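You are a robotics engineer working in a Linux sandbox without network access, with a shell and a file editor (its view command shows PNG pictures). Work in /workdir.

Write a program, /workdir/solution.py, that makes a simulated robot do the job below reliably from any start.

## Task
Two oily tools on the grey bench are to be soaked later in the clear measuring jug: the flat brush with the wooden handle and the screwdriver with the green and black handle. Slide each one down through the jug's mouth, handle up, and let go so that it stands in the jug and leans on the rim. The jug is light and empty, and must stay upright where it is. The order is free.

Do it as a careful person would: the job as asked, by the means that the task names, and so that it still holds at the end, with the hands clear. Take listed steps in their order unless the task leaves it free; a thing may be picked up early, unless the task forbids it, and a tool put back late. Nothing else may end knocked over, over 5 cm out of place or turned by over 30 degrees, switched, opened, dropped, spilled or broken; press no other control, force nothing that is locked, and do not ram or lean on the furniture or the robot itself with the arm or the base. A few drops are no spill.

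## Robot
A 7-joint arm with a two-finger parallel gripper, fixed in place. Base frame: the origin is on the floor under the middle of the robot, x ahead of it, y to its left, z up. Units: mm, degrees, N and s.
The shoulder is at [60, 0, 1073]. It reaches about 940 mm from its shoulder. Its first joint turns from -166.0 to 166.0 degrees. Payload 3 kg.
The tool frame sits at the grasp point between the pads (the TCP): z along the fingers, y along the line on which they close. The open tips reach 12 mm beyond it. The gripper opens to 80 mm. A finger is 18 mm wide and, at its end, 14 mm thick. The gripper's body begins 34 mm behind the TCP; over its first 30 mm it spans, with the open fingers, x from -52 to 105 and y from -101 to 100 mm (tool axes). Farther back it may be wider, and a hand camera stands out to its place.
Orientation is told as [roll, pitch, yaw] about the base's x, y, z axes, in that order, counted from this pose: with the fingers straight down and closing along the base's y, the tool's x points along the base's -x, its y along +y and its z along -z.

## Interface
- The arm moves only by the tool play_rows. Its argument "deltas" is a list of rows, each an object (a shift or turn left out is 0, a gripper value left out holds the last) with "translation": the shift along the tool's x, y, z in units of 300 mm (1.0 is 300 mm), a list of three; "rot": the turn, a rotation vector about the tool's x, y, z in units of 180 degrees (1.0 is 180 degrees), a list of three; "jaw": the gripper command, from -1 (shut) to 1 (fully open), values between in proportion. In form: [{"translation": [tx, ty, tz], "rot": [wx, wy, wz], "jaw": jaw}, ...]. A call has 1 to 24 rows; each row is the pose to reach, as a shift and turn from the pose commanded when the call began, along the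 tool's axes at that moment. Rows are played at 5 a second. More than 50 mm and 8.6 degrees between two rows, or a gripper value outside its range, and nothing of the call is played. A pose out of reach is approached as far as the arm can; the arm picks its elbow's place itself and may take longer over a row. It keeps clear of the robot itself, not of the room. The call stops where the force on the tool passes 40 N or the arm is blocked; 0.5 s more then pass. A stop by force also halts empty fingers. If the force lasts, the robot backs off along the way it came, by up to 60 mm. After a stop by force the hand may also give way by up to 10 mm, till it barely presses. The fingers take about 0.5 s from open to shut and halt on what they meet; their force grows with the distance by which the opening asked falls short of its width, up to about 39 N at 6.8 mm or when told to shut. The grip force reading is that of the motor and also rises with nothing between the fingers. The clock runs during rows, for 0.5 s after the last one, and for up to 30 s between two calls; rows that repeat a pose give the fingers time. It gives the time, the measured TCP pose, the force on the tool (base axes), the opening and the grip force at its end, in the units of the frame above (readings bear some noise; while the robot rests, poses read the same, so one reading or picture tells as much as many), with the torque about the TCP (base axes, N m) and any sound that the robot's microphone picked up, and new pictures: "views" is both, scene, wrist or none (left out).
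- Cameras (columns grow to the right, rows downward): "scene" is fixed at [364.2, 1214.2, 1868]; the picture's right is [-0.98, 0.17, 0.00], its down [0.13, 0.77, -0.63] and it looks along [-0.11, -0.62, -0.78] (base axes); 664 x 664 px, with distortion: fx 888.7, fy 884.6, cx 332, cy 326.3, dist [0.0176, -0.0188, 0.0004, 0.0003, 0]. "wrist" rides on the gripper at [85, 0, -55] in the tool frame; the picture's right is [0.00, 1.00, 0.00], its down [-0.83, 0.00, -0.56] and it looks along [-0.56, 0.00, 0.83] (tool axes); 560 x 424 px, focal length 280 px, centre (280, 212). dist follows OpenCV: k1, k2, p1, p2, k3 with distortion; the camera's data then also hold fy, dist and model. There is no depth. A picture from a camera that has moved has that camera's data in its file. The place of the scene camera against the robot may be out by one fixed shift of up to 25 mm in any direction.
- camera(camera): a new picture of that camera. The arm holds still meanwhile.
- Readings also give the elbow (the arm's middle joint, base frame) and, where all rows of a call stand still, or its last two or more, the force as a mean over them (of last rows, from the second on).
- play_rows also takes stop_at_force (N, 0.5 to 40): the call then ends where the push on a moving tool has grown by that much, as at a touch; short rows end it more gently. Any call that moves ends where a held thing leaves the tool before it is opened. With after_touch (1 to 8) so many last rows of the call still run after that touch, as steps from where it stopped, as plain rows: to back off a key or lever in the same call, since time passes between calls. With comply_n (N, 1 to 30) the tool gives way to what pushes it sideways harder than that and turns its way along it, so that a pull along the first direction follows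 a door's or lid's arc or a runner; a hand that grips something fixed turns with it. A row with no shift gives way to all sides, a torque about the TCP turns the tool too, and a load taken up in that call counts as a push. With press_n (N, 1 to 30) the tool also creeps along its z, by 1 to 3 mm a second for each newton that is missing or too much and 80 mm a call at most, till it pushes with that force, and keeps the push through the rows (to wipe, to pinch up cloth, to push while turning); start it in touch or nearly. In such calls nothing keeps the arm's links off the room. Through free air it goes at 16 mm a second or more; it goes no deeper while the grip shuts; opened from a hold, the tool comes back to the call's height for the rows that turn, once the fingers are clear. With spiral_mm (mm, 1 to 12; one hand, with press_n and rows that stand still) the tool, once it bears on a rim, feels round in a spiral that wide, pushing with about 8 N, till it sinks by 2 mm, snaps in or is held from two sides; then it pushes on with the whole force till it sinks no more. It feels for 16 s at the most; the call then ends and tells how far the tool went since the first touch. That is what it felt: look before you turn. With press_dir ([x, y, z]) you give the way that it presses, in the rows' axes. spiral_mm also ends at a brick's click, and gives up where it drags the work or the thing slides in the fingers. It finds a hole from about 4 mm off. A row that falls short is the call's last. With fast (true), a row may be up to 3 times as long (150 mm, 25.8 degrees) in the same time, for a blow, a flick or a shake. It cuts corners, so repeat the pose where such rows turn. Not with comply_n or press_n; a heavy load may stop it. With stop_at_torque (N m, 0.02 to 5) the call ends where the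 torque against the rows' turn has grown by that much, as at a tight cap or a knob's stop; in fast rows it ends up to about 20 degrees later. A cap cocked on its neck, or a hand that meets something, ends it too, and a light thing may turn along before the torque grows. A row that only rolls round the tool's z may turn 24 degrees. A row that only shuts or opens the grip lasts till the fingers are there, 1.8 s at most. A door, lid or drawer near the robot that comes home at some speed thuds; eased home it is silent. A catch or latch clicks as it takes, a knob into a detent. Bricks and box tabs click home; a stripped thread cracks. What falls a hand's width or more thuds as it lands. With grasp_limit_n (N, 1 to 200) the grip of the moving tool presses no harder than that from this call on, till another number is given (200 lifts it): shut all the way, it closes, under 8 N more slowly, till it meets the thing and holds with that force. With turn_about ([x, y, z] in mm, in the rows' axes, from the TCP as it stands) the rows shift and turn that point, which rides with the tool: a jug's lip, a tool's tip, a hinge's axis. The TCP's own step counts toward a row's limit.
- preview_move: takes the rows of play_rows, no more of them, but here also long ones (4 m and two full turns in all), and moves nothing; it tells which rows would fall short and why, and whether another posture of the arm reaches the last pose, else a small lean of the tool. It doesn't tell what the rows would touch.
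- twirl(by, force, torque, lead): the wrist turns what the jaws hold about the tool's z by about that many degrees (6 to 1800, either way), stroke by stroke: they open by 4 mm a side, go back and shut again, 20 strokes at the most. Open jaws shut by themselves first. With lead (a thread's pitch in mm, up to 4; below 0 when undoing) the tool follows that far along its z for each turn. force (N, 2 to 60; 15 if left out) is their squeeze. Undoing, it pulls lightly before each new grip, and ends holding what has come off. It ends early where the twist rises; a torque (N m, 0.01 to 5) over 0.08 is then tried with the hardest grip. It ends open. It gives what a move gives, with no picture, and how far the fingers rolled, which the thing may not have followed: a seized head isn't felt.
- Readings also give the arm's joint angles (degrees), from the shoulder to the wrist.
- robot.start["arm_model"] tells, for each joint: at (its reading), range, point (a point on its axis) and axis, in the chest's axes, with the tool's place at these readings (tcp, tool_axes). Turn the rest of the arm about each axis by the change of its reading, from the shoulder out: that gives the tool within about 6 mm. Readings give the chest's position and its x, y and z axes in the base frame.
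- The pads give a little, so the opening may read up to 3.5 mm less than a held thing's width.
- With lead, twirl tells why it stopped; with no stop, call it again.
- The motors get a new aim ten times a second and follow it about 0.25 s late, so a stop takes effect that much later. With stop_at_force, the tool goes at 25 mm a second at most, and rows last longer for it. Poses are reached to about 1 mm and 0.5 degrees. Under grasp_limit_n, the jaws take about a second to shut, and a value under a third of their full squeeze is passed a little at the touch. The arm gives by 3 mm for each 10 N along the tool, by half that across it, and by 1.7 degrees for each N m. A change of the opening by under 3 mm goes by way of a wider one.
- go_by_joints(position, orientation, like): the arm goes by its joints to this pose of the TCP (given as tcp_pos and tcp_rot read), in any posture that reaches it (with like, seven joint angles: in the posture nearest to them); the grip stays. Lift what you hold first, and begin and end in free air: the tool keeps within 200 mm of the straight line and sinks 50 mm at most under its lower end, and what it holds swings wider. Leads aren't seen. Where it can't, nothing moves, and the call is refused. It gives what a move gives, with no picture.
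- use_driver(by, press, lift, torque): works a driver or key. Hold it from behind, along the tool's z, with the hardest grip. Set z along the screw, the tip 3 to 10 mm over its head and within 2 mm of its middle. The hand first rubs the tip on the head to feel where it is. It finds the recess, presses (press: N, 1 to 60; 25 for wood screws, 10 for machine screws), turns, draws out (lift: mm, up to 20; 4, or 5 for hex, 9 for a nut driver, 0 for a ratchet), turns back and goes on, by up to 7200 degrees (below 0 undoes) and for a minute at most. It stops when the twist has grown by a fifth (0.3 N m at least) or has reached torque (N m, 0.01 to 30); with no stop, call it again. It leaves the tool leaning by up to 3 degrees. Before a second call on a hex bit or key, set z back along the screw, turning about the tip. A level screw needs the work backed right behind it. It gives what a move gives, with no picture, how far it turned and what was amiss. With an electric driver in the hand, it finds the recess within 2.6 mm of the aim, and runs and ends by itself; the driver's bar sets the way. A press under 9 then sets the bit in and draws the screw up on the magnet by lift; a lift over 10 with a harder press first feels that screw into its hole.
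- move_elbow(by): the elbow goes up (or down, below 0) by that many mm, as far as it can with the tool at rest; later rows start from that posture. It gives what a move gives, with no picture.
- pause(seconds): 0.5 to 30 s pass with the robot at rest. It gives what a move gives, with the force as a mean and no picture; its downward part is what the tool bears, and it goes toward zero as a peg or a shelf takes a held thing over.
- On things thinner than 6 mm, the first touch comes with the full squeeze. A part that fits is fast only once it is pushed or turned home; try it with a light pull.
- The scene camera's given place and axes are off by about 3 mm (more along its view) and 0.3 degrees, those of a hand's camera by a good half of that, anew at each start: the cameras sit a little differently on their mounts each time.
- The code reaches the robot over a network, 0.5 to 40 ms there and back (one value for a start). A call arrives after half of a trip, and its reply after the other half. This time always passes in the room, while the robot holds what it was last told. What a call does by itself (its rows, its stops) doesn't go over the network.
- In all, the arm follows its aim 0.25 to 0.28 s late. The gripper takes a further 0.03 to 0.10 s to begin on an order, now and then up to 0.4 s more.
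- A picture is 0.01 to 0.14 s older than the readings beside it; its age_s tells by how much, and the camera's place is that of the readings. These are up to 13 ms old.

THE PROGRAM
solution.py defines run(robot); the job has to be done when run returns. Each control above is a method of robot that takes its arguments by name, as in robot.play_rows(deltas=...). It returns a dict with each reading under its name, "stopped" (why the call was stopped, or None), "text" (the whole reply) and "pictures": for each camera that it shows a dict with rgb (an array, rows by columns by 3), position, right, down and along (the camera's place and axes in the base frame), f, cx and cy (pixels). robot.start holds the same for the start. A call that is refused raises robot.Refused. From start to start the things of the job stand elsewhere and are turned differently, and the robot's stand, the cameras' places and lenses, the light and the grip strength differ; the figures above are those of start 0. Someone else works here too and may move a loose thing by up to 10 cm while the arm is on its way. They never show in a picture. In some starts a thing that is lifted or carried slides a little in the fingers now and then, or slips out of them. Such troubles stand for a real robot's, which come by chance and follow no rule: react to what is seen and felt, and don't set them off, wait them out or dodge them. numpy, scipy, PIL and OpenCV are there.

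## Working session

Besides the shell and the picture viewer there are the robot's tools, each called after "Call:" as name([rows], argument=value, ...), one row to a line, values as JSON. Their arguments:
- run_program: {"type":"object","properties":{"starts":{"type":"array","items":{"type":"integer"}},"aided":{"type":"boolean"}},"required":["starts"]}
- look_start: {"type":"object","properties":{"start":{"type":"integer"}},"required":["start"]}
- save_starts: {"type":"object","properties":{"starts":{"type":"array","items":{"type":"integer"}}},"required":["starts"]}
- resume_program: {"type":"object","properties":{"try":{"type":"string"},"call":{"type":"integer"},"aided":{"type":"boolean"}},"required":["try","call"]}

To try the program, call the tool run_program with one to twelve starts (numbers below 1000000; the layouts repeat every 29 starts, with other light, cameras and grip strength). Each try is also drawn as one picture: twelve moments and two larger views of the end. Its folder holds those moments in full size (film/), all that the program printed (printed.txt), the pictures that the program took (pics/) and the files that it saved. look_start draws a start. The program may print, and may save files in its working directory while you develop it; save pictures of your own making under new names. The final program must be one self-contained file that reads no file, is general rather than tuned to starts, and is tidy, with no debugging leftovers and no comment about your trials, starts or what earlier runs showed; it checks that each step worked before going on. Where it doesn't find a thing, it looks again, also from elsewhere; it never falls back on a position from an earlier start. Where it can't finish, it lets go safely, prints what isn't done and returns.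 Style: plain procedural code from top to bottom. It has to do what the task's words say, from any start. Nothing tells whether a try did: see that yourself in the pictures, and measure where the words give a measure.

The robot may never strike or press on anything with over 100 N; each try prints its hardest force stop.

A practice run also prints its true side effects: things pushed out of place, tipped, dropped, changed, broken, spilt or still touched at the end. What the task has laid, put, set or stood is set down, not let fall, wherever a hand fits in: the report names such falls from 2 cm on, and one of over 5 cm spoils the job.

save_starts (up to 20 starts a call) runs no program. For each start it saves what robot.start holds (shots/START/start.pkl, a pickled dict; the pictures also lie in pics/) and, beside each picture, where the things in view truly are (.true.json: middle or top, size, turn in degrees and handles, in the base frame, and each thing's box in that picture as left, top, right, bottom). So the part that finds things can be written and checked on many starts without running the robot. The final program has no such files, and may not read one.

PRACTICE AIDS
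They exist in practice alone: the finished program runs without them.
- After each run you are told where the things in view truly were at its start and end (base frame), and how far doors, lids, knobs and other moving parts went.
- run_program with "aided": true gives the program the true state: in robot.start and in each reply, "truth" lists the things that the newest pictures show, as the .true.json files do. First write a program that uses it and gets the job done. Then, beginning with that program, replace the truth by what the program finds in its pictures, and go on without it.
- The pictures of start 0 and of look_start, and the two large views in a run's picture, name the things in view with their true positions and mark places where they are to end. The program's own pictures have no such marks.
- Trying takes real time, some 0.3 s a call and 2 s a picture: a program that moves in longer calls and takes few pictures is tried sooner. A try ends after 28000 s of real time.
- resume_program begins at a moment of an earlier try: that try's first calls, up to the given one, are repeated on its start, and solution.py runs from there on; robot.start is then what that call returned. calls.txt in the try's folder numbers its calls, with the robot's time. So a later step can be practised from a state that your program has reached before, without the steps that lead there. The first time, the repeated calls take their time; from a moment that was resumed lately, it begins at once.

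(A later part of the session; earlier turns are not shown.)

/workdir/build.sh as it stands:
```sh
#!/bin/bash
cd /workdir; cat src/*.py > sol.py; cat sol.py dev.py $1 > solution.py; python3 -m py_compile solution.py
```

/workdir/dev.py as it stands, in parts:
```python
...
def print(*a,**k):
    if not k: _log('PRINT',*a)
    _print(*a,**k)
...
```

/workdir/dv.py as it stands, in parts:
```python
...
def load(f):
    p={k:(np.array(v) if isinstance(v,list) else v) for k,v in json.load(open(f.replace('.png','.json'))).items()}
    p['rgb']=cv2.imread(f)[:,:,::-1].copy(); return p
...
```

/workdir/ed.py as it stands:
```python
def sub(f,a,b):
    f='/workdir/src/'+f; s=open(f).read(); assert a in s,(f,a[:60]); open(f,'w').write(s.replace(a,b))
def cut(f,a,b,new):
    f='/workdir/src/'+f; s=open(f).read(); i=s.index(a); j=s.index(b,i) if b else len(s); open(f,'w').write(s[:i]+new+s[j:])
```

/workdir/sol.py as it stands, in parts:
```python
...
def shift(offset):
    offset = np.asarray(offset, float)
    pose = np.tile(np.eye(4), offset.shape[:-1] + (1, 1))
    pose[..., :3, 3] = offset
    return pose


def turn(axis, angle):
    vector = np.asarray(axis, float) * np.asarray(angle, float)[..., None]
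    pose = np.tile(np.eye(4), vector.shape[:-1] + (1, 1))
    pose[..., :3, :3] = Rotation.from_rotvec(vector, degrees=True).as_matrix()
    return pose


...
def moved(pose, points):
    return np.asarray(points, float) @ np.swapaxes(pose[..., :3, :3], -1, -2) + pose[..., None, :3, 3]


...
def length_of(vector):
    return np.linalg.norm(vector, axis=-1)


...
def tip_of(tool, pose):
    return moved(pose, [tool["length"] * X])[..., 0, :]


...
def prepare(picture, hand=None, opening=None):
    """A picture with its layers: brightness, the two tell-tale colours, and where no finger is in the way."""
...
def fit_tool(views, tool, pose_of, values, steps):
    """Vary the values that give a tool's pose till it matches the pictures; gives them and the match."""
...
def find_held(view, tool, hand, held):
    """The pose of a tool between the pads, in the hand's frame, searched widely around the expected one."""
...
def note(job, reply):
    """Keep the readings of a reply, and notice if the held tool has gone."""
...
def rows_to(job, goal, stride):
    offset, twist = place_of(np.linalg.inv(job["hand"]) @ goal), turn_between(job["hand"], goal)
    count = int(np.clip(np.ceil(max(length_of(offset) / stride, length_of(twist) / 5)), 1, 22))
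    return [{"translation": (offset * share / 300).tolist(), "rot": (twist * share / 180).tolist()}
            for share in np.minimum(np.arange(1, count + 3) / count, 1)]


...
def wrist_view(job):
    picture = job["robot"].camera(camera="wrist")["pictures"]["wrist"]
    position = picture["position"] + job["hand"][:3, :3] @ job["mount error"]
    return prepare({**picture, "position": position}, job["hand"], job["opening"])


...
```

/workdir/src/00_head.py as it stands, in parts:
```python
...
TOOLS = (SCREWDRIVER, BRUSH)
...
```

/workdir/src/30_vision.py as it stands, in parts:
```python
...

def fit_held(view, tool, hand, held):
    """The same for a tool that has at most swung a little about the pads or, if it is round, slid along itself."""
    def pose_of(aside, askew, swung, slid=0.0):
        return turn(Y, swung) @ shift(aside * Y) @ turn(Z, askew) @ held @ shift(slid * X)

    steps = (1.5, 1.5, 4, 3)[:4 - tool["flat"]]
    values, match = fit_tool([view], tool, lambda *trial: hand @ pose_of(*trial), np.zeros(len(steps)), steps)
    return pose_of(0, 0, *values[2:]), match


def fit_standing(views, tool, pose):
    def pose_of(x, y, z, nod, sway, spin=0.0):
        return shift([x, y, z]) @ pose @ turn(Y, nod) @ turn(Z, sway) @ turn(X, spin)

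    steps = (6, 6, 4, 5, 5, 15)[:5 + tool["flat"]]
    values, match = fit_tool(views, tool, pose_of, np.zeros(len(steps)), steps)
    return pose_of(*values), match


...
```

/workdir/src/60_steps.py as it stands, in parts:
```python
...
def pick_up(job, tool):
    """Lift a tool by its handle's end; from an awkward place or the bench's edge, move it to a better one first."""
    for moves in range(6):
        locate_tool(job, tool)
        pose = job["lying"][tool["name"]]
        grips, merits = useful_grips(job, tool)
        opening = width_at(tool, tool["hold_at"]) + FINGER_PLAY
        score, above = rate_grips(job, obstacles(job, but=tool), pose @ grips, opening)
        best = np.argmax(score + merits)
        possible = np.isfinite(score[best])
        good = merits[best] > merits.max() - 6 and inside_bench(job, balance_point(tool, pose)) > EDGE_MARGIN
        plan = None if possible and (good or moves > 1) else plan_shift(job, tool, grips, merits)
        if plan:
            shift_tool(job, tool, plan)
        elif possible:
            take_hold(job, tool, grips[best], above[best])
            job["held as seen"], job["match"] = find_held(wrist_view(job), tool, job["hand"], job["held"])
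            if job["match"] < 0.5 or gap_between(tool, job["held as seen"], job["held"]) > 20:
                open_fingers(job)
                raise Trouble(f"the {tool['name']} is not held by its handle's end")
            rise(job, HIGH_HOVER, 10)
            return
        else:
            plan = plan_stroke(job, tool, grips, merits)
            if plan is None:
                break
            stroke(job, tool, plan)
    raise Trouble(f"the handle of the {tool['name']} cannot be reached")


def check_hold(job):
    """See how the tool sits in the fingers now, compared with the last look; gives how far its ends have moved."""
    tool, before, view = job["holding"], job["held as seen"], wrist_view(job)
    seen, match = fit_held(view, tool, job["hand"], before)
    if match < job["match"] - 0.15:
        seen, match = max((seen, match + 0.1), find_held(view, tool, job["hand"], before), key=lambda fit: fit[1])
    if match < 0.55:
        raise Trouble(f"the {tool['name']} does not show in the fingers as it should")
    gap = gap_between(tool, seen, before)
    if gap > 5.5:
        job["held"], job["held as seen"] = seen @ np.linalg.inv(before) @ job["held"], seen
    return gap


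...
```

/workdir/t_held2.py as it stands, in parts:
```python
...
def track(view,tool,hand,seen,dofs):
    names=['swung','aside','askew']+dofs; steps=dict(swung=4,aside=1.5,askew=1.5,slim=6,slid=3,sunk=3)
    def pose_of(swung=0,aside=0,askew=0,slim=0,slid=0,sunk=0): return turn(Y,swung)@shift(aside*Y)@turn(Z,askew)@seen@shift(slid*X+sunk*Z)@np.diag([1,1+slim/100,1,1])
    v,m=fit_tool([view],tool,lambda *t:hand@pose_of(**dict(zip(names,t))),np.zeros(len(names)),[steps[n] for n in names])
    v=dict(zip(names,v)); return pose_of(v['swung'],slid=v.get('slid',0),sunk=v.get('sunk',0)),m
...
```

```bash
cd /workdir && grep -n -B22 -A14 "JUG MOVED" runs/016_start5/dev.txt | cut -c1-200
```

```text
68-277.4  grips [31.6, 28.7, 27.0, 25.3, 21.6, 21.3, 17.6] edge 163 t1.2
69-277.4 take brush [30.0, 0.0, 7.9] z [0.5, -0.0, -0.87] D
70-289.7  hover v52 0.95 gap 1.1 err mid [-3.4, 0.4, 0.5] dir [-0.4, 0.0]
71-294.7  holding w 30.0
72-294.7  find_held v53 0.97 gap 7.0 tilt 32.4 [28.6, -0.0, 6.7] err mid [-2.6, 0.3, -0.9] dir [-0.2, -2.3]
73-299.3  fit_held v54 0.96 gap 0.4 tilt 32.3 [28.6, -0.0, 6.7] err mid [-2.2, 0.5, -1.2] dir [-0.1, -2.3]
74-299.3  plan 56 ('tip', [6, -10, 6], 'lean 13 to -60', 'hand tilt 73', 'score 28.7', 'merit 12.2', 'room 12.0', 'ease 30.0') t0.1
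75-306.0  fit_held v55 0.89 gap 10.3 tilt 35.5 [28.6, -0.0, 6.7] err mid [-2.7, -0.2, -0.9] dir [0.3, -2.6]
76-307.1  jug v55 n1 0.53 [337, 364] -90 err [5.6, -2.9] 2
77-310.7  jug v55 n1 0.53 [337, 364] -90 err [5.6, -2.9] 2
78-310.7  fit_held v56 0.90 gap 0.3 tilt 35.6 [28.6, -0.0, 6.7] err mid [-3.0, -0.2, -0.5] dir [-0.3, -2.3]
79-315.0  fit_held v57 0.83 gap 32.4 tilt 25.8 [28.6, -0.0, 6.7] err mid [-9.1, -0.2, 9.1] dir [-0.5, 4.2]
80-328.1 survey [333, 366] v59 t0.4
81-328.1  jug v59 n2 0.29 [333, 369] -95 err [1.7, 2.4] -3
82-328.1  fit_held v60 0.87 gap 20.1 tilt 31.8 [28.6, -0.0, 6.7] err mid [-9.1, -0.4, 11.1] dir [0.0, 6.1]
83-328.1  plan 56 ('tip', [6, -10, 6], 'lean 13 to -60', 'hand tilt 74', 'score 28.6', 'merit 12.2', 'room 12.0', 'ease 30.3') t0.1
84-334.4  fit_held v61 0.80 gap 5.8 tilt 30.1 [28.6, -0.0, 6.7] err mid [-9.7, -0.2, 9.5] dir [-0.5, 5.0]
85-334.4  find_held v61 0.88 gap 22.5 tilt 38.3 [18.9, 0.0, 5.1] err mid [-1.4, -0.2, -2.1] dir [-0.5, -3.3]
86-335.8  jug v61 n1 0.53 [337, 363] -90 err [5.6, -3.2] 2
87-339.4  jug v61 n1 0.51 [337, 363] -90 err [5.6, -3.2] 2
88-339.4  fit_held v62 0.80 gap 4.8 tilt 28.6 [28.6, -0.0, 6.7] err mid [-8.8, -0.8, 8.9] dir [-0.5, 4.5]
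89-339.4  find_held v62 0.88 gap 22.3 tilt 36.4 [19.4, 0.0, 5.7] err mid [-0.8, -0.8, -2.4] dir [-0.5, -3.3]
90:339.4    JUG MOVED [331.0, 352.0, 802.0] [354.0, 368.0, 802.0] -92.0 -86.0 0
91-342.9    stop 203 play_rows stopped in row 7: the force on the tool changed by as much as was asked; the commanded pose now lies on the ro [-0.8, 0.6, -0.8]
92-342.9    slide short 19.1 [13, -2, 5, 143, 72, 86, -143]
93-355.6 survey [333, 369] v64 t0.4
94-355.6  jug v64 n2 0.26 [354, 385] -130 err [0.7, 2.2] -44
95-355.6  fit_held v65 0.87 gap 4.5 tilt 28.7 [28.6, -0.0, 6.7] err mid [-8.6, 0.3, 10.8] dir [0.0, 5.5]
96-355.6  plan 56 ('tip', [6, -10, 6], 'lean 13 to -60', 'hand tilt 75', 'score 28.3', 'merit 12.2', 'room 12.0', 'ease 34.9') t0.1
97-362.7  fit_held v66 0.79 gap 11.3 tilt 26.7 [28.6, -0.0, 6.7] err mid [-10.4, -0.0, 11.1] dir [-0.1, 5.5]
98-362.7  find_held v66 0.89 gap 20.0 tilt 35.5 [18.4, 0.0, 5.7] err mid [-1.9, -0.0, -2.2] dir [-0.1, -3.2]
99-364.1  jug v66 n1 0.51 [361, 381] -85 err [8.7, -2.0] 1
100-377.1 survey [354, 385] v68 t0.4
101-377.1  jug v68 n2 0.28 [353, 385] -90 err [1.4, 1.9] -4
102-377.1  fit_held v69 0.86 gap 20.7 tilt 32.9 [28.6, -0.0, 6.7] err mid [-10.6, 0.1, 11.7] dir [0.6, 6.8]
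103-377.1  plan 56 ('tip', [6, -10, 6], 'lean 13 to -60', 'hand tilt 73', 'score 28.8', 'merit 12.2', 'room 12.0', 'ease 34.5') t0.1
104-384.0  fit_held v70 0.80 gap 3.0 tilt 33.8 [28.6, -0.0, 6.7] err mid [-11.5, 0.0, 10.2] dir [0.2, 6.0]
```

```bash
cd /workdir && grep -v "survey\| jug \|grips\|hover" runs/016_start2/dev.txt | cut -c1-190
```

```text
  0.0  mount [-0.9, 0.3, -1.8]
  0.0  lying screwdriver 0.89 ([406, 59], -76) err mid [5.5, -0.7, -2.3] dir [-0.3, -3.5]
  0.0  lying brush 0.95 ([550, 798], -125) err mid [-1.5, 5.8, 0.5] dir [0.8, 0.0]
 24.6  lying screwdriver 0.82 ([404, 66], -76) err mid [-2.2, -0.4, -2.8] dir [-0.2, -3.5]
 24.6 take screwdriver [26.0, 0.0, 0.0] z [0.69, -0.0, -0.73] D
 44.6  holding w 32.7
 44.6  find_held v10 0.92 gap 7.6 tilt 40.9 [28.7, 0.0, 5.9] err mid [-3.8, 1.4, -4.7] dir [1.3, -1.5]
 48.2    stop 26 play_rows stopped in row 13: the held thing left the tool; the commanded pose is now the measured one [-0.3, -0.1, 1.2]
 48.2 PRINT Trouble: the screwdriver slipped out of the fingers.
 71.5  lying screwdriver 0.81 ([339, 48], -59) err mid [-2.2, -0.7, 4.2] dir [-1.1, 3.7]
 71.5  DRAG ([375, 149], -89, '102.0', 'lift', 3.0) t2.7
 71.5 take screwdriver [55.4, 1.9, 9.1] z [-0.45, -0.18, -0.88] U
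 94.8  holding w 33.0
101.9 open; tip [89.9, -484.7, 6.0]
114.1  lying screwdriver 0.80 ([373, 148], -88) err mid [-2.6, -1.1, 4.2] dir [-1.1, 3.6]
114.1 take screwdriver [26.0, 0.0, 0.0] z [0.69, -0.0, -0.73] D
133.1  holding w 32.7
133.1  find_held v25 0.92 gap 6.6 tilt 40.2 [27.6, 0.0, 4.9] err mid [-2.9, 0.5, 3.2] dir [-0.1, 6.6]
137.2    stop 74 play_rows stopped in row 15: the held thing left the tool; the commanded pose is now the measured one [0.6, -0.2, -0.1]
137.2 PRINT Trouble: the screwdriver slipped out of the fingers.
161.2  lying screwdriver 0.81 ([229, 143], -89) err mid [-2.4, -0.4, -2.8] dir [-0.5, -3.5]
172.9  lying screwdriver 0.81 ([229, 143], -89) err mid [-2.5, -0.5, -2.8] dir [-0.6, -3.5]
172.9  DRAG ([319, 188], -89, '118.7', 'lift', 3.0) t2.2
172.9 take screwdriver [13.6, 1.4, 6.6] z [0.55, -0.18, -0.81] D
197.2 PRINT Trouble: the fingers did not get hold of the screwdriver.
223.6  lying screwdriver 0.81 ([229, 143], -89) err mid [-2.4, 0.2, -2.8] dir [0.1, -3.5]
223.6  DRAG ([319, 188], -89, '118.9', 'lift', 3.0) t2.3
223.6 take screwdriver [13.6, 1.4, 6.6] z [0.55, -0.18, -0.81] D
246.0  holding w 24.4
253.5 open; tip [33.0, -445.0, 7.8]
268.0  lying screwdriver 0.82 ([319, 187], -90) err mid [-2.0, -0.2, -2.8] dir [0.2, -3.5]
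268.0 take screwdriver [26.0, 0.0, 0.0] z [0.69, -0.0, -0.73] D
286.3  holding w 31.8
286.3  find_held v53 0.93 gap 3.9 tilt 42.0 [28.8, -0.0, 2.1] err mid [-3.6, 1.7, -5.0] dir [1.2, -1.8]
289.0    stop 163 play_rows stopped in row 10: the held thing left the tool; the commanded pose is now the measured one [-0.2, 0.3, -0.7]
289.0 PRINT Trouble: the screwdriver slipped out of the fingers.
314.5  lying screwdriver 0.81 ([321, 192], -86) err mid [-2.2, 1.0, -2.8] dir [1.1, -3.5]
314.5 take screwdriver [26.0, 0.0, 0.0] z [0.69, -0.0, -0.73] D
331.7  holding w 32.5
331.7  find_held v63 0.93 gap 5.5 tilt 41.4 [27.2, 0.0, 4.4] err mid [-3.3, 2.9, -4.4] dir [2.2, -1.1]
333.8    stop 192 play_rows stopped in row 7: the held thing left the tool; the commanded pose is now the measured one [0.3, -0.1, 1.4]
333.8 PRINT Trouble: the screwdriver slipped out of the fingers.
358.9  lying brush 0.96 ([547, 804], -125) err mid [-4.9, -0.8, 0.5] dir [0.5, 0.0]
358.9  DRAG ([530, 592], 145, '119.0', 'lift', 3.0) t1.3
358.9 take brush [154.0, 0.0, 5.0] z [0.0, -0.0, -1.0] D
379.9  holding w 50.4
387.0    stop 222 play_rows stopped in row 4: the force on the tool changed by as much as was asked; the commanded pose now lies on the ro [0.3, 0.2, -0.7]
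387.0 open; tip [60.5, 289.5, 11.3]
400.6  lying brush 0.96 ([529, 594], 145) err mid [-4.1, 0.3, 0.5] dir [0.3, 0.0]
400.6 take brush [30.0, 0.0, 8.0] z [0.64, -0.0, -0.77] D
417.1  holding w 30.0
417.1  find_held v78 0.96 gap 4.3 tilt 41.9 [29.4, -0.0, 4.7] err mid [-3.0, 0.6, 0.1] dir [0.3, -1.8]
420.7  fit_held v79 0.96 gap 0.4 tilt 42.0 [29.4, -0.0, 4.7] err mid [-2.9, -0.1, 0.0] dir [-0.2, -2.0]
420.7  plan 288 ('tip', [-10, -6, 7], 'lean 22 to 30', 'hand tilt 28', 'score 41.6', 'merit 19.1', 'room 12.0', 'ease 28.3') t0.4
424.2  fit_held v80 0.93 gap 9.4 tilt 44.7 [29.4, -0.0, 4.7] err mid [-3.1, 0.1, -1.3] dir [-0.1, -3.1]
429.1  fit_held v81 0.93 gap 0.8 tilt 45.0 [29.4, -0.0, 4.7] err mid [-3.3, 0.5, -0.9] dir [0.4, -3.3]
433.4  fit_held v82 0.93 gap 1.2 tilt 45.1 [29.4, -0.0, 4.7] err mid [-3.8, 0.1, -1.1] dir [0.5, -3.1]
439.1    stop 254 play_rows stopped in row 6: the force on the tool changed by as much as was asked; the commanded pose now lies on the ro [-1.5, -1.0, 0.4]
439.1    slide short 15.5 [58, 6, -2, 141, -49, 14, 72]
439.1 open; tip [-8.4, -4.4, 13.6]
454.1  standing brush 0.96 tip [0, 0, 12] lean 20 to 31 err mid [-5.8, -0.3, 2.3] dir [0.5, 1.2] rim 1.5
466.5  lying screwdriver 0.81 ([326, 186], -96) err mid [-2.3, 0.6, -2.8] dir [1.0, -3.5]
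466.5 take screwdriver [26.0, 0.0, 0.0] z [0.69, -0.0, -0.73] D
484.5  holding w 32.7
484.5  find_held v92 0.93 gap 8.8 tilt 40.3 [26.7, 0.0, 7.3] err mid [-3.6, 1.5, -4.0] dir [1.1, -0.4]
488.1  fit_held v93 0.93 gap 1.7 tilt 40.9 [26.7, 0.0, 7.3] err mid [-3.2, 2.1, -5.0] dir [2.1, -0.8]
488.1  plan 420 ('tip', [-7, -27, 5], 'lean 22 to 105', 'hand tilt 31', 'score 36.0', 'merit 18.3', 'room 3.6', 'ease 24.4') t0.3
492.7    stop 287 go_by_joints the held thing left the tool; the commanded pose is now the measured one [-4.3, -0.7, 0.4]
492.7 PRINT Trouble: the screwdriver slipped out of the fingers.
502.4  standing brush 0.97 tip [-1, 0, 11] lean 20 to 31 err mid [-5.3, -0.6, 0.9] dir [0.5, 1.3] rim 1.2
513.2  lying screwdriver 0.43 ([375, 219], -101) err mid [-1.9, -1.2, -0.8] dir [-2.7, -0.5]
513.2  lying screwdriver 0.36 ([533, -456], -3) err mid [305.7, -563.7, 18.1] dir [57.0, 3.3]
525.8  lying screwdriver 0.82 ([372, 221], -101) err mid [-3.3, -4.7, -0.8] dir [-2.6, -0.5]
537.4  lying screwdriver 0.78 ([376, 220], -103) err mid [-2.6, -3.7, -0.8] dir [-4.5, -0.5]
537.4 take screwdriver [26.0, 0.0, 0.0] z [0.69, -0.0, -0.73] D
555.5  holding w 28.7
555.5  find_held v111 0.90 gap 5.1 tilt 40.9 [26.4, 0.0, 3.0] err mid [-3.2, -4.2, -1.5] dir [-4.6, 2.0]
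559.2  fit_held v112 0.91 gap 7.2 tilt 43.2 [26.2, 0.0, 3.0] err mid [-2.7, -3.6, -1.3] dir [-4.3, 2.2]
559.2  plan 420 ('tip', [-9, -21, 5], 'lean 20 to 105', 'hand tilt 30', 'score 37.4', 'merit 17.8', 'room 6.1', 'ease 23.7') t0.3
565.0  fit_held v113 0.83 gap 5.1 tilt 44.8 [25.0, 0.0, 3.0] err mid [-2.3, -3.5, -2.9] dir [-3.8, 1.9]
570.0  fit_held v114 0.84 gap 5.1 tilt 44.8 [25.5, 0.0, 3.0] err mid [-1.9, -3.5, -3.3] dir [-3.3, 1.4]
574.5  fit_held v115 0.84 gap 6.5 tilt 45.3 [24.7, 0.0, 3.0] err mid [-2.0, -3.8, -4.1] dir [-4.6, 0.5]
582.3    stop 346 play_rows stopped in row 16: the force on the tool changed by as much as was asked; the commanded pose now lies on the r [-0.8, 0.0, -0.6]
582.3    slide short 6.4 [66, 8, -8, 143, -72, 4, 56]
582.3 open; tip [-8.0, -21.6, 3.7]
597.5  standing screwdriver 0.90 tip [-8, -40, 2] lean 28 to 92 err mid [0.2, -2.2, -3.2] dir [-2.7, -1.9] rim 0.3
597.5  standing brush 0.96 tip [0, 0, 11] lean 20 to 31 err mid [-5.6, 0.0, 2.0] dir [0.5, 1.2] rim 1.3
597.5 PRINT Both tools stand in the jug.
597.5 cpu 160
```

```bash
cd /workdir && sed -n 22,28p runs/016_start2/calls.txt; cat > x_lift.py <<'E'
def experiment(robot):
    r=robot.start; print('start',r['width'],r['finger_force'],r['tcp_pos'],end='\n')
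    job={'robot':robot,'holding':None}; note(job,r)
    for k in range(16):
        goal=shift((12 if k<10 else 0)*Z)@job['hand']
        x=robot.play_rows(deltas=rows_to(job,goal,10)[:2],views='wrist' if k%3==0 else 'none'); note(job,x)
        t=[t for t in x['truth'] if 'screw' in t['name']]
        print(x['time'],x['width'],x['finger_force'],x['tcp_pos'][2],x['stopped'] and x['stopped'][:40],t and (t[0]['centre'],t[0]['tilt']),end='\n')
E
./build.sh x_lift.py
```

```text
22 40.7 s camera
23 43.3 s play_rows
24 44.6 s play_rows
25 44.6 s camera
26 48.2 s play_rows
27 49.8 s play_rows
28 52.0 s go_by_joints
```

Call:
resume_program(try="016_start2", call=24, aided=true)

```text
start 2: the program ran to its end; ended at 61 s after 16 calls; force stops 0; side effects: none; picture: runs/017_start2/film.png
truly, at the start (base frame, mm): chip brush middle [481.0, 710.0, 738.0], turned -126.0 degrees; measuring jug middle [301.0, 438.0, 802.0], turned 41.0 degrees; cross screwdriver middle [429.0, -35.0, 745.0], turned -76.0 degrees; aluminium blank middle [553.0, 97.0, 771.0], turned -90.0 degrees; main switch middle [602.0, -58.0, 795.0], turned to 90.0 degrees (shut 0.0, open 90.0); light switch middle [528.0, -55.0, 782.0], turned to 60.0 degrees (shut 0.0, open 60.0); aluminium blank middle [553.0, 182.0, 771.0], turned -90.0 degrees; aluminium blank middle [603.0, 182.0, 771.0], turned -90.0 degrees; vice switch middle [528.0, -125.0, 782.0], turned to 0.0 degrees (shut 0.0, open 60.0); blank rack middle [578.0, 140.0, 741.0], turned -90.0 degrees; program switch middle [528.0, -200.0, 782.0], turned to 0.0 degrees (shut 0.0, open 60.0)
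truly, at the end (base frame, mm): chip brush middle [481.0, 710.0, 738.0], turned -126.0 degrees; measuring jug middle [301.0, 438.0, 802.0], turned 41.0 degrees; cross screwdriver middle [455.0, -24.0, 743.0], turned -76.0 degrees; light switch middle [528.0, -55.0, 782.0], turned to 60.0 degrees (shut 0.0, open 60.0); aluminium blank middle [553.0, 97.0, 771.0], turned -90.0 degrees; vice switch middle [528.0, -125.0, 782.0], turned to 0.0 degrees (shut 0.0, open 60.0); aluminium blank middle [553.0, 182.0, 771.0], turned -90.0 degrees; main switch middle [602.0, -58.0, 795.0], turned to 90.0 degrees (shut 0.0, open 90.0); blank rack middle [578.0, 140.0, 741.0], turned -90.0 degrees; aluminium blank middle [603.0, 182.0, 771.0], turned -90.0 degrees; milled heart middle [579.0, 378.0, 743.0], turned -93.0 degrees; parts tray middle [578.0, 380.0, 739.0], turned -89.0 degrees
truly, parts that move: main switch turns from 0 (shut) to 90 (open) degrees: 90 at the start, 90 to 90 on the way, 90 at the end; light switch turns from 0 (shut) to 60 (open) degrees: 60 at the start, 60 to 60 on the way, 60 at the end; vice switch turns from 0 (shut) to 60 (open) degrees: 0 at the start, 0 to 0 on the way, 0 at the end; program switch turns from 0 (shut) to 60 (open) degrees: 0 at the start, 0 to 0 on the way, 0 at the end; table button slides from 0 (shut) to 4 (open) mm: -0 at the start, -0 to -0 on the way, -0 at the end; reset button slides from 0 (shut) to 4 (open) mm: -0 at the start, -0 to -0 on the way, -0 at the end; stop button slides from 0 (shut) to 4 (open) mm: -0 at the start, -0 to -0 on the way, -0 at the end; emergency stop slides from 0 (shut) to 8 (open) mm: 0 at the start, 0 to 0 on the way, 0 at the end
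start 32.6 43.2 [412.5, 39.6, 747.9]
45.6 32.6 43.4 759.8 None ([429.0, -35.0, 758.0], 2)
46.5 32.6 42.6 772.6 None ([429.0, -35.0, 770.0], 2)
47.5 32.5 42.8 785.2 None ([429.0, -36.0, 783.0], 2)
48.4 32.5 43.1 795.3 None ([429.0, -35.0, 793.0], 3)
49.4 32.5 42.7 807.2 None ([429.0, -36.0, 805.0], 2)
51.2 0.0 30.9 820.2 stopped in row 2: the held thing left th ([455.0, -24.0, 743.0], 79)
52.2 0.0 31.2 832.0 None ([455.0, -24.0, 743.0], 79)
53.1 0.0 30.8 845.1 None ([455.0, -24.0, 743.0], 79)
54.1 0.0 31.2 856.9 None ([455.0, -24.0, 743.0], 79)
55.0 0.0 31.2 867.9 None ([455.0, -24.0, 743.0], 79)
56.0 0.0 30.9 867.9 None ([455.0, -24.0, 743.0], 79)
56.9 0.0 31.2 867.9 None ([455.0, -24.0, 743.0], 79)
57.9 0.0 30.9 867.9 None ([455.0, -24.0, 743.0], 79)
58.8 0.0 30.8 867.9 None ([455.0, -24.0, 743.0], 79)
59.8 0.0 30.8 867.9 None ([455.0, -24.0, 743.0], 79)
60.7 0.0 30.9 867.9 None ([455.0, -24.0, 743.0], 79)
```

```bash
cd /workdir && ./build.sh && nproc && cat > t_track.py <<'E'
import sys,pickle,glob
from multiprocessing import Pool
from sol import *
N={'screwdriver':'cross screwdriver','brush':'chip brush'}
def sequences():
    out=[]
    for d in sorted(glob.glob('runs/01[3568]_start*')+glob.glob('runs/02*_start*')):
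        try: D=pickle.load(open(d+'/dev.pkl','rb'))
        except Exception: continue
        seq=[]
        for i,v in enumerate(D['views']+[{'holding':None}]):
            if v['holding'] and v['truth'] and N[v['holding']] in v['truth']:
                seq.append((i+1,v))
            elif not v['holding']:
                if len(seq)>1: out.append((d[5:],seq))
                seq=[]
    return out
def truth_in_hand(v):
    t=v['truth'][N[v['holding']]]; inv=np.linalg.inv(v['hand'])
    return moved(inv,[t['centre'],t['handles'][0]])
if __name__=='__main__':
    S=sequences(); pickle.dump(S,open('/tmp/seqs.pkl','wb')); print(len(S),sum(len(s) for _,s in S))
    for name,seq in S:
        held=seq[0][1]['held']; R=held[:3,:3]; c0=truth_in_hand(seq[0][1])
        ch=[((truth_in_hand(v)-c0)@R) for _,v in seq[1:]]
        if max(np.abs(c[0]).max() for c in ch)>2.5: print(name,seq[0][1]['holding'][:2],' '.join('%.0f,%.0f/%.0f'%(c[0,0],c[0,2],c[1,2]) for c in ch))
E
python3 t_track.py
```

```text
2
46 289
013_start10 br 0,-0/-0 -3,-23/-6 -4,-23/-5 -4,-23/-5 -3,-22/-5
013_start4 sc 0,-0/-0 -0,-2/-2 -0,-2/-2 -0,-2/-1 0,-2/-1 -0,-2/-2 -0,-2/-1 1,-6/-3
013_start4 br -1,-0/0 -1,-0/0 -1,-13/-3 -2,-13/-4 -2,-13/-4 -1,-13/-3 -2,-12/-3 -5,-19/-10
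013_start7 sc -0,-1/0 -0,-4/-1 0,-3/-1 -1,-4/-1 -0,-5/-1 -0,-4/-1 0,-4/-2 0,-4/-1
015_start3 br -0,-0/-0 -1,0/-0 -0,-5/-2 -0,-4/-2 -0,-5/-2 -1,-4/-2 -1,-5/-1 -1,-4/-1
015_start7 br -0,0/0 0,-10/-3 0,-10/-3 -1,-10/-2 -0,-10/-3
016_start13 br -0,-0/-0 2,-11/-3 2,-11/-3 1,-11/-3 1,-13/-4
016_start16 sc -1,-1/-1 -0,-4/-3 -0,-5/-3 1,-8/-3
016_start16 br 1,1/-1 1,-4/-1 0,-11/-3 0,-11/-3 0,-11/-3 -0,-10/-2 -0,-16/-4 -1,-16/-4 -1,-16/-4 -2,-21/-5 -2,-22/-5 -2,-21/-5
016_start17 br -0,0/-1 -1,-4/-2 -1,-4/-1 -0,-5/-2
016_start2 br -0,-0/-0 -0,-3/-1 -0,-3/-2 0,-3/-1
016_start2 sc -0,-3/-1 0,-4/-0 -0,-4/-0 0,-3/-1
016_start5 sc -0,0/-1 -0,-5/-2 0,-4/-2 -0,-4/-2
016_start5 br -0,0/0 -1,-5/-1 -0,-5/-2 8,0/0 6,-10/-2 6,-11/-3 6,-11/-3 7,-7/-1 7,-4/-1 7,-6/-2 8,-6/-2 7,-6/-2 9,-3/-1 7,-13/-3 7,-14/-3 7,-14/-3 8,-14/-3 9,-8/-1 9,-7/-1
```

```bash
cd /workdir && cat > t_track2.py <<'E'
from t_track import *
S=pickle.load(open('/tmp/seqs.pkl','rb'))
def true_tip(v,tool):
    c,h=truth_in_hand(v); d=(c-h)/length_of(c-h); return c+d*tool['length']/2
def fit_free(view,tool,hand,held):
    def pose_of(aside,askew,swung,slid,sunk):
        return turn(Y,swung)@shift(aside*Y)@turn(Z,askew)@held@shift([slid,0,sunk])
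    values,match=fit_tool([view],tool,lambda *t:hand@pose_of(*t),np.zeros(5),(1.5,1.5,4,4,3))
    return pose_of(0,0,*values[2:]),match
def fit_slide(view,tool,hand,held):
    def pose_of(aside,askew,swung,slid):
        return turn(Y,swung)@shift(aside*Y)@turn(Z,askew)@held@shift([slid,0,0])
    values,match=fit_tool([view],tool,lambda *t:hand@pose_of(*t),np.zeros(4),(1.5,1.5,4,5))
    return pose_of(0,0,*values[2:]),match
def one(item):
    name,seq=item; tool=[t for t in TOOLS if t['name']==seq[0][1]['holding']][0]; rows=[]
    views=[prepare(v['pic'],v['hand'],v['opening']) for _,v in seq]
    v0=seq[0][1]; first,m0=find_held(views[0],tool,v0['hand'],v0['held']); R=v0['held'][:3,:3]
    for (i,v),view in list(zip(seq,views))[1:]:
        true=(true_tip(v,tool)-true_tip(v0,tool))@R; row=[*true[[0,2]]]
        for f in (fit_held,fit_slide,fit_free,find_held):
            p,m=f(view,tool,v['hand'],first); e=(tip_of(tool,p)-tip_of(tool,first))@R-true; row+=[m,e[0],e[2]]
        rows.append((name,tool['name'],i,m0,row))
    return rows
if __name__=='__main__':
    cv2.setNumThreads(1)
    R=sum(Pool(2).map(one,S,1),[]); pickle.dump(R,open('/tmp/track.pkl','wb'))
    for n in ('screwdriver','brush'):
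        A=np.array([r[4] for r in R if r[1]==n]); print(n,len(A))
        for k,f in enumerate(('pivot','slide','free','wide')):
            e=A[:,4+3*k]; print(' ',f,'perp mean %.1f sd %.1f p95 %.1f max %.1f'%(e.mean(),e.std(),np.percentile(abs(e),95),abs(e).max()),'along sd %.1f max %.1f'%(A[:,3+3*k].std(),abs(A[:,3+3*k]).max()),'match gain',np.percentile(A[:,2+3*k]-A[:,2],[5,50,90,95]).round(3))
    for r in R:
        if r[0]=='016_start5' and r[1]=='brush': print(r[2],np.round(r[4],2).tolist())
E
time OMP_NUM_THREADS=1 python3 t_track2.py
```

```text
screwdriver 109
  pivot perp mean -2.1 sd 2.3 p95 5.7 max 9.3 along sd 0.7 max 1.9 match gain [0. 0. 0. 0.]
  slide perp mean -2.0 sd 2.3 p95 6.2 max 9.8 along sd 0.7 max 1.9 match gain [-0.001 -0.     0.001  0.001]
  free perp mean 1.7 sd 2.2 p95 5.3 max 6.7 along sd 0.8 max 1.8 match gain [-0.001  0.011  0.041  0.046]
  wide perp mean 1.9 sd 2.1 p95 5.1 max 6.2 along sd 0.7 max 1.7 match gain [-0.     0.01   0.042  0.046]
brush 134
  pivot perp mean 2.3 sd 9.9 p95 27.9 max 31.0 along sd 2.1 max 8.4 match gain [0. 0. 0. 0.]
  slide perp mean -2.0 sd 3.9 p95 7.5 max 15.1 along sd 1.0 max 3.2 match gain [-0.     0.003  0.072  0.082]
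  free perp mean -3.4 sd 2.9 p95 7.8 max 9.6 along sd 1.1 max 3.4 match gain [0.    0.003 0.081 0.09 ]
  wide perp mean -2.1 sd 3.4 p95 6.5 max 10.9 along sd 1.0 max 3.2 match gain [0.    0.003 0.082 0.09 ]
54 [-0.37, 0.64, 0.96, 0.4, -0.2, 0.96, 0.36, -0.05, 0.96, 0.38, -0.7, 0.96, 0.74, -2.28]
55 [-0.72, -9.89, 0.89, -0.36, -0.36, 0.9, 0.97, -6.98, 0.9, 1.17, -8.65, 0.9, 0.99, -6.42]
56 [-0.54, -11.22, 0.9, -0.61, 0.46, 0.91, 0.75, -4.97, 0.91, 0.9, -7.27, 0.91, 0.54, -4.64]
57 [7.75, 0.38, 0.83, -7.29, 20.91, 0.92, 1.4, -1.77, 0.92, 1.56, -3.15, 0.92, 1.52, -2.78]
58 [5.24, -25.0, 0.87, -5.06, 27.55, 0.95, 0.05, 6.98, 0.95, 0.2, 1.31, 0.95, 0.4, -1.07]
59 [5.17, -26.26, 0.87, -5.01, 28.5, 0.94, -0.31, 9.02, 0.96, 0.4, -1.99, 0.96, 0.23, 1.37]
60 [5.17, -26.26, 0.87, -5.02, 28.35, 0.94, 0.07, 7.16, 0.96, 0.11, 1.73, 0.96, 0.21, 1.02]
61 [6.98, -16.46, 0.8, -6.53, 24.52, 0.88, 0.18, -0.13, 0.88, 0.4, -1.49, 0.88, 0.27, -3.33]
62 [6.62, -9.92, 0.8, -6.06, 22.77, 0.88, 0.95, -1.02, 0.88, 1.11, -2.76, 0.88, 1.46, -5.65]
63 [6.61, -13.52, 0.87, -6.05, 26.42, 0.95, 0.14, 4.85, 0.96, 0.49, 0.53, 0.96, 0.75, -1.61]
64 [7.37, -13.89, 0.87, -6.81, 26.51, 0.95, -0.53, 4.09, 0.96, 0.04, -1.1, 0.96, -0.18, 0.48]
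65 [6.36, -14.28, 0.87, -5.8, 26.61, 0.95, 0.34, 4.91, 0.96, 1.0, -0.91, 0.96, 0.9, -0.67]
66 [8.88, -7.25, 0.79, -8.35, 26.58, 0.89, 0.07, -1.11, 0.89, 0.36, -4.05, 0.89, 0.09, -2.12]
67 [5.74, -30.02, 0.86, -5.75, 29.9, 0.94, -0.63, 7.97, 0.95, -0.4, 0.97, 0.95, -0.4, 0.81]
68 [5.62, -32.1, 0.86, -5.74, 30.65, 0.94, -0.84, 9.48, 0.95, -0.59, 2.16, 0.95, -0.48, 0.16]
69 [5.62, -32.1, 0.86, -5.78, 30.14, 0.94, -0.88, 9.54, 0.95, -0.45, -0.77, 0.95, -0.56, 0.63]
70 [6.26, -32.18, 0.8, -6.66, 27.72, 0.89, -0.98, 3.16, 0.89, -1.3, 2.46, 0.89, -1.11, -0.26]
71 [7.9, -19.46, 0.8, -7.35, 30.98, 0.91, 1.0, 2.09, 0.91, 0.87, -0.03, 0.91, 0.99, 0.68]
72 [7.92, -18.58, 0.79, -7.39, 29.27, 0.89, 0.72, 0.39, 0.89, 0.48, 2.85, 0.89, 0.54, 0.9]
real	0m51.376s
user	1m34.953s
sys	0m0.712s
```

```bash
cd /workdir && python3 - <<'E'
import pickle,numpy as np
R=pickle.load(open('/tmp/track.pkl','rb'))
for n in ('screwdriver','brush'):
    rows=[r for r in R if r[1]==n and not (r[0]=='016_start5' and n=='brush' and r[2]>56)]
    A=np.array([r[4] for r in rows]); true=A[:,1]
    P,W,F=A[:,4],A[:,13],A[:,10]; g=A[:,11]-A[:,2]
    print(n,len(A),'gain pct',np.percentile(g,[50,90,95,100]).round(3))
    for lab,e in (('none',-true),('pivot',P),('wide',W),('mean',(P+W)/2),('rule.03',np.where(g>0.03,W,P)),('rule.03/mean',np.where(g>0.03,W,(P+W)/2))):
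        print('  %-12s mean %.1f sd %.1f p95 %.1f max %.1f'%(lab,e.mean(),e.std(),np.percentile(abs(e),95),abs(e).max()))
    for r in rows:
        a=r[4]
        if a[11]-a[2]>0.02 and n=='brush': print(r[0],r[2],np.round(a,2))
E
```

```text
screwdriver 109 gain pct [0.01  0.042 0.046 0.063]
  none         mean 1.8 sd 3.7 p95 9.8 max 15.8
  pivot        mean -2.1 sd 2.3 p95 5.7 max 9.3
  wide         mean 1.9 sd 2.1 p95 5.1 max 6.2
  mean         mean -0.1 sd 1.9 p95 3.7 max 5.5
  rule.03      mean -1.0 sd 2.5 p95 5.2 max 6.2
  rule.03/mean mean 0.4 sd 2.1 p95 4.0 max 6.2
brush 118 gain pct [0.003 0.008 0.014 0.031]
  none         mean 8.7 sd 14.9 p95 48.3 max 52.4
  pivot        mean -1.1 sd 3.6 p95 7.3 max 8.7
  wide         mean -2.3 sd 3.5 p95 6.6 max 10.9
  mean         mean -1.7 sd 3.3 p95 6.6 max 8.5
  rule.03      mean -1.2 sd 3.5 p95 7.2 max 8.7
  rule.03/mean mean -1.7 sd 3.3 p95 6.6 max 8.5
013_start4 61 [ -5.84 -33.79   0.91  -1.63  -8.72   0.92  -1.32 -15.05   0.93  -0.43
  -2.07   0.93  -0.44  -1.75]
016_start13 35 [  0.87 -23.52   0.9   -2.58   5.79   0.93  -0.73  -0.73   0.93  -0.32
  -5.83   0.93  -0.73  -0.56]
016_start13 36 [ 1.080e+00 -2.344e+01  9.100e-01 -2.580e+00  7.210e+00  9.300e-01
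 -8.700e-01  2.000e-02  9.300e-01 -5.100e-01 -4.300e+00  9.300e-01
 -1.290e+00  4.140e+00]
016_start13 37 [  0.46 -22.96   0.9   -2.21   4.92   0.93  -0.38  -1.97   0.93  -0.16
  -4.72   0.93  -0.55   1.24]
016_start13 38 [  0.27 -28.85   0.9   -2.49   7.78   0.93  -0.59  -0.22   0.93  -0.58
  -3.5    0.93  -0.78   1.19]
```

```bash
cd /workdir && python3 - <<'E'
from ed import *
cut('30_vision.py','def fit_held','def fit_standing','')
sub('60_steps.py','''    tool, before, view = job["holding"], job["held as seen"], wrist_view(job)
    seen, match = fit_held(view, tool, job["hand"], before)
    if match < job["match"] - 0.15:
        seen, match = max((seen, match + 0.1), find_held(view, tool, job["hand"], before), key=lambda fit: fit[1])
''','''    tool, before = job["holding"], job["held as seen"]
    seen, match = find_held(wrist_view(job), tool, job["hand"], before)
''')
sub('60_steps.py','''job["held as seen"], job["match"] = find_held(wrist_view(job), tool, job["hand"], job["held"])
            if job["match"] < 0.5''','''job["held as seen"], match = find_held(wrist_view(job), tool, job["hand"], job["held"])
            if match < 0.5''')
E
for s in 14 16 0; do echo == $s; grep " jug v\|held v\|slide short" runs/016_start$s/dev.txt | cut -c1-90 | tail -n +2; done; echo; grep " jug v\|held v\|slide short" runs/015_start6/dev.txt | cut -c1-90
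```

```text
== 14
 11.9  jug v4 n4 0.59 [514, 78] -130 err [-1.2, 0.9] -2
 84.8  find_held v15 0.92 gap 5.7 tilt 41.2 [27.3, 0.0, 4.5] err mid [-2.4, 0.8, -3.7] dir
 88.7  fit_held v16 0.92 gap 0.4 tilt 41.3 [27.4, 0.0, 4.5] err mid [-3.0, 0.5, -3.8] dir 
 92.7  fit_held v17 0.87 gap 0.7 tilt 41.4 [27.3, 0.0, 4.5] err mid [-2.9, 0.4, -5.0] dir 
 94.0  jug v17 n1 0.43 [522, 92] -130 err [7.2, 14.8] -2
 99.1  jug v19 n2 0.57 [514, 78] -130 err [-1.2, 0.9] -2
 99.1  fit_held v20 0.91 gap 0.7 tilt 41.4 [26.9, 0.0, 4.5] err mid [-2.4, 0.6, -4.0] dir 
102.3  fit_held v21 0.86 gap 1.3 tilt 41.6 [26.9, 0.0, 4.5] err mid [-2.5, 0.3, -4.2] dir 
103.6  jug v21 n1 0.42 [523, 93] -130 err [7.9, 15.2] -2
107.4  jug v21 n1 0.40 [523, 92] -130 err [7.9, 14.8] -2
107.4  fit_held v22 0.87 gap 2.6 tilt 42.0 [27.6, 0.0, 4.5] err mid [-2.3, 0.3, -4.7] dir 
112.0  fit_held v23 0.87 gap 3.0 tilt 42.2 [27.2, 0.0, 4.5] err mid [-3.1, 0.2, -4.7] dir 
119.3    slide short 9.3 [2, 6, 1, 146, -53, 9, 69]
134.4  jug v27 n4 0.50 [514, 79] -125 err [-1.2, 1.6] 2
200.6  find_held v38 0.96 gap 4.4 tilt 42.1 [28.3, -0.0, 4.9] err mid [-2.1, 0.2, 0.1] dir
204.2  fit_held v39 0.96 gap 0.1 tilt 42.1 [28.3, -0.0, 4.9] err mid [-2.3, 0.6, -0.3] dir
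210.3  fit_held v40 0.94 gap 6.4 tilt 44.0 [28.3, -0.0, 4.9] err mid [-2.4, 0.2, -2.8] dir
211.5  jug v40 n1 0.33 [520, 84] -135 err [4.7, 6.8] -7
218.6  jug v42 n2 0.36 [515, 79] 180 err [0.1, 1.6] -52
218.6  fit_held v43 0.95 gap 0.5 tilt 43.9 [28.3, -0.0, 4.9] err mid [-2.2, 0.6, -2.7] dir
223.7  fit_held v44 0.94 gap 0.6 tilt 44.2 [28.3, -0.0, 4.9] err mid [-1.8, 0.1, -2.5] dir
224.9  jug v44 n1 0.35 [522, 92] -130 err [7.6, 14.9] -2
231.8  jug v46 n2 0.38 [515, 78] -125 err [0.1, 0.9] 2
231.8  fit_held v47 0.95 gap 0.9 tilt 43.8 [28.3, -0.0, 4.9] err mid [-1.7, 0.7, -2.4] dir
236.7  fit_held v48 0.94 gap 0.4 tilt 43.9 [28.3, -0.0, 4.9] err mid [-2.0, 0.3, -2.0] dir
237.9  jug v48 n1 0.35 [522, 93] -130 err [7.6, 15.2] -2
241.5  jug v48 n1 0.32 [522, 92] -175 err [7.6, 14.5] -47
241.5  fit_held v49 0.94 gap 0.6 tilt 44.2 [28.3, -0.0, 4.9] err mid [-1.9, 0.3, -2.7] dir
245.8  fit_held v50 0.94 gap 0.1 tilt 44.0 [28.3, -0.0, 4.9] err mid [-2.8, 0.3, -1.7] dir
252.7    slide short 9.8 [7, 1, 3, 144, 63, 36, -118]
268.1  jug v54 n4 0.41 [514, 78] -125 err [-0.6, 0.9] 2
== 16
 11.5  jug v4 n4 0.56 [305, 471] -70 err [1.0, -0.5] 4
 51.8    slide short 13.7 [21, 18, -17, 159, -76, 26, -10]
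 86.9  find_held v15 0.93 gap 5.5 tilt 41.6 [26.5, 0.0, 4.6] err mid [-3.9, -0.1, -5.3] di
 90.5  fit_held v16 0.93 gap 1.5 tilt 42.1 [25.9, 0.0, 4.6] err mid [-2.6, -0.4, -5.1] dir
 95.6  fit_held v17 0.80 gap 13.2 tilt 45.8 [25.0, 0.0, 4.6] err mid [-1.9, -0.2, -7.1] di
 96.8  jug v17 n1 0.46 [304, 476] -75 err [-0.4, 4.1] -1
100.6  jug v17 n1 0.42 [303, 476] -75 err [-1.1, 4.1] -1
100.6  fit_held v18 0.81 gap 1.8 tilt 45.3 [25.4, 0.0, 4.6] err mid [-2.3, 0.7, -5.5] dir 
105.2  fit_held v19 0.80 gap 7.3 tilt 48.2 [24.2, 0.0, 4.6] err mid [-2.3, 0.6, -6.6] dir 
112.7    slide short 8.0 [57, 15, 4, 133, -20, 17, 33]
129.1  jug v23 n4 0.50 [305, 471] -75 err [1.0, -1.2] -1
202.2  find_held v34 0.96 gap 5.0 tilt 42.4 [28.0, -0.0, 4.5] err mid [-1.7, -0.6, -1.0] d
205.8  fit_held v35 0.96 gap 1.1 tilt 42.0 [28.0, -0.0, 4.5] err mid [-2.5, -0.1, -1.1] di
212.6  fit_held v36 0.92 gap 10.9 tilt 45.6 [28.0, -0.0, 4.5] err mid [-2.8, -0.2, -1.5] d
213.8  jug v36 n1 0.35 [304, 476] -75 err [-0.5, 3.7] -1
217.4  jug v36 n1 0.34 [297, 482] -115 err [-7.2, 10.1] -40
227.6  jug v38 n2 0.33 [304, 470] -75 err [0.1, -1.9] -1
227.6  fit_held v39 0.95 gap 11.7 tilt 49.1 [28.0, -0.0, 4.5] err mid [-3.5, -0.8, -0.4] d
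233.7  fit_held v40 0.92 gap 1.1 tilt 49.4 [28.0, -0.0, 4.5] err mid [-3.2, -0.5, -1.0] di
234.8  jug v40 n1 0.36 [304, 476] -75 err [-0.4, 3.8] -1
243.9  jug v42 n2 0.34 [303, 470] -75 err [-0.6, -1.9] -1
243.9  fit_held v43 0.95 gap 11.6 tilt 52.6 [28.0, -0.0, 4.5] err mid [-3.9, -0.6, -0.4] d
249.8  fit_held v44 0.91 gap 9.6 tilt 55.4 [28.0, -0.0, 4.5] err mid [-4.1, -0.9, 0.7] dir
251.0  jug v44 n1 0.36 [304, 476] -75 err [-0.5, 3.8] -1
254.6  jug v44 n1 0.35 [304, 476] -115 err [-0.5, 3.8] -40
254.6  fit_held v45 0.91 gap 0.7 tilt 55.2 [28.0, -0.0, 4.5] err mid [-4.6, -0.7, 1.5] dir
258.8  fit_held v46 0.91 gap 0.1 tilt 55.4 [28.0, -0.0, 4.5] err mid [-4.0, -0.1, 1.0] dir
264.2    slide short 17.5 [56, 10, 8, 131, 36, 37, -100]
279.1  jug v50 n4 0.40 [303, 470] -70 err [-0.6, -1.9] 4
== 0
 10.3  jug v4 n4 0.60 [347, 475] 40 err [1.9, 0.6] 0
 90.6  find_held v15 0.94 gap 4.5 tilt 42.2 [24.4, 0.0, 3.6] err mid [-2.9, 1.7, -5.3] dir
 94.2  fit_held v16 0.93 gap 0.4 tilt 42.3 [24.5, 0.0, 3.6] err mid [-3.2, 0.5, -4.8] dir 
 98.8  fit_held v17 0.88 gap 2.5 tilt 43.0 [25.2, 0.0, 3.6] err mid [-3.6, 1.0, -6.2] dir 
 99.9  jug v17 n1 0.39 [345, 467] 40 err [-0.3, -8.0] 0
103.7  jug v17 n1 0.34 [344, 463] 40 err [-1.1, -11.7] 0
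103.7  fit_held v18 0.88 gap 1.7 tilt 42.7 [25.1, 0.0, 3.6] err mid [-3.8, 1.2, -5.2] dir 
108.3  fit_held v19 0.89 gap 2.9 tilt 43.1 [25.0, 0.0, 3.6] err mid [-4.0, 0.9, -5.9] dir 
115.0    slide short 12.4 [57, 18, 2, 133, 1, 6, -2]
129.8  jug v23 n4 0.50 [346, 476] 40 err [1.0, 1.3] 0
201.6  find_held v34 0.97 gap 7.7 tilt 43.4 [29.6, -0.0, 4.3] err mid [-2.2, -0.6, -1.1] d
205.2  fit_held v35 0.96 gap 0.6 tilt 43.6 [29.6, -0.0, 4.3] err mid [-1.9, -0.5, -1.7] di
211.6  fit_held v36 0.92 gap 0.9 tilt 43.7 [29.6, -0.0, 4.3] err mid [-2.0, 0.1, -0.9] dir
212.8  jug v36 n1 0.34 [344, 471] 40 err [-0.5, -3.2] 0
219.6  jug v38 n2 0.34 [344, 476] 40 err [-0.6, 1.0] 0
219.6  fit_held v39 0.96 gap 1.6 tilt 43.0 [29.6, -0.0, 4.3] err mid [-2.6, -0.1, 0.3] dir
224.3  fit_held v40 0.92 gap 1.9 tilt 44.0 [29.6, -0.0, 4.3] err mid [-2.8, 0.0, -1.5] dir
225.4  jug v40 n1 0.34 [344, 471] 40 err [-0.5, -3.9] 0
229.0  jug v40 n1 0.33 [344, 471] 40 err [-0.5, -3.9] 0
229.0  fit_held v41 0.92 gap 2.0 tilt 44.0 [29.6, -0.0, 4.3] err mid [-1.7, -0.3, -1.2] di
233.2  fit_held v42 0.92 gap 2.2 tilt 44.1 [29.6, -0.0, 4.3] err mid [-2.1, 0.0, -1.1] dir
240.3    slide short 10.1 [56, 16, -1, 122, 47, 56, -126]
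255.7  jug v46 n4 0.41 [346, 475] 40 err [0.7, 0.7] 0

  0.0  jug v0 n1 0.46 [477, 441] -15 err [6.5, -0.8] 1
 10.2  jug v4 n4 0.60 [470, 442] -10 err [0.1, 0.5] 6
 79.5  find_held v15 0.93 gap 3.3 tilt 42.8 [27.2, 0.0, 2.7] err mid [-2.4, 0.2, -4.7] dir
 83.1  fit_held v16 0.93 gap 0.3 tilt 42.8 [26.9, 0.0, 2.7] err mid [-2.7, -0.5, -5.7] dir
 87.1  fit_held v17 0.88 gap 0.8 tilt 43.0 [26.7, 0.0, 2.7] err mid [-2.0, 0.0, -4.7] dir 
 88.3  jug v17 n1 0.42 [477, 441] -15 err [6.5, -1.1] 1
 92.1  jug v17 n1 0.39 [477, 441] -15 err [6.5, -1.1] 1
 92.1  fit_held v18 0.89 gap 1.6 tilt 43.3 [26.8, 0.0, 2.7] err mid [-2.1, -0.3, -5.4] dir
 96.6  fit_held v19 0.90 gap 0.7 tilt 42.5 [27.1, 0.0, 2.7] err mid [-2.2, 0.4, -4.8] dir 
103.9    slide short 9.5 [49, 24, -4, 121, -21, 13, 35]
118.8  jug v23 n4 0.50 [470, 442] -15 err [0.1, 0.5] 1
153.7    slide short 5.6 [54, 75, 0, 44, -16, 65, -73]
188.4  find_held v34 0.96 gap 5.6 tilt 42.5 [28.0, -0.0, 5.0] err mid [-2.0, -0.7, -0.4] d
192.2  fit_held v35 0.95 gap 0.7 tilt 42.7 [28.0, -0.0, 5.0] err mid [-1.5, -0.0, -1.6] di
199.4  fit_held v36 0.93 gap 0.8 tilt 42.7 [28.0, -0.0, 5.0] err mid [-1.9, -0.7, -0.9] di
200.6  jug v36 n1 0.42 [477, 441] -15 err [6.5, -1.1] 1
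204.1  jug v36 n1 0.38 [469, 442] -15 err [-1.5, 0.5] 1
213.1  jug v38 n2 0.32 [471, 441] -15 err [1.1, -1.1] 1
213.1  fit_held v39 0.96 gap 2.6 tilt 43.3 [28.0, -0.0, 5.0] err mid [-1.8, -0.3, -1.6] di
218.0  fit_held v40 0.93 gap 2.2 tilt 43.1 [28.0, -0.0, 5.0] err mid [-1.8, -0.1, -0.7] di
219.2  jug v40 n1 0.41 [476, 441] -15 err [6.2, -1.1] 1
222.8  jug v40 n1 0.37 [476, 441] -50 err [6.2, -1.1] -34
222.8  fit_held v41 0.93 gap 3.0 tilt 43.4 [28.0, -0.0, 5.0] err mid [-1.9, -0.4, -0.7] di
227.0  fit_held v42 0.93 gap 1.7 tilt 43.0 [28.0, -0.0, 5.0] err mid [-1.4, -0.1, -1.1] di
233.7    slide short 10.9 [38, 21, 7, 116, 50, 45, -113]
248.9  jug v46 n4 0.42 [471, 441] -15 err [0.5, -1.1] 1
```

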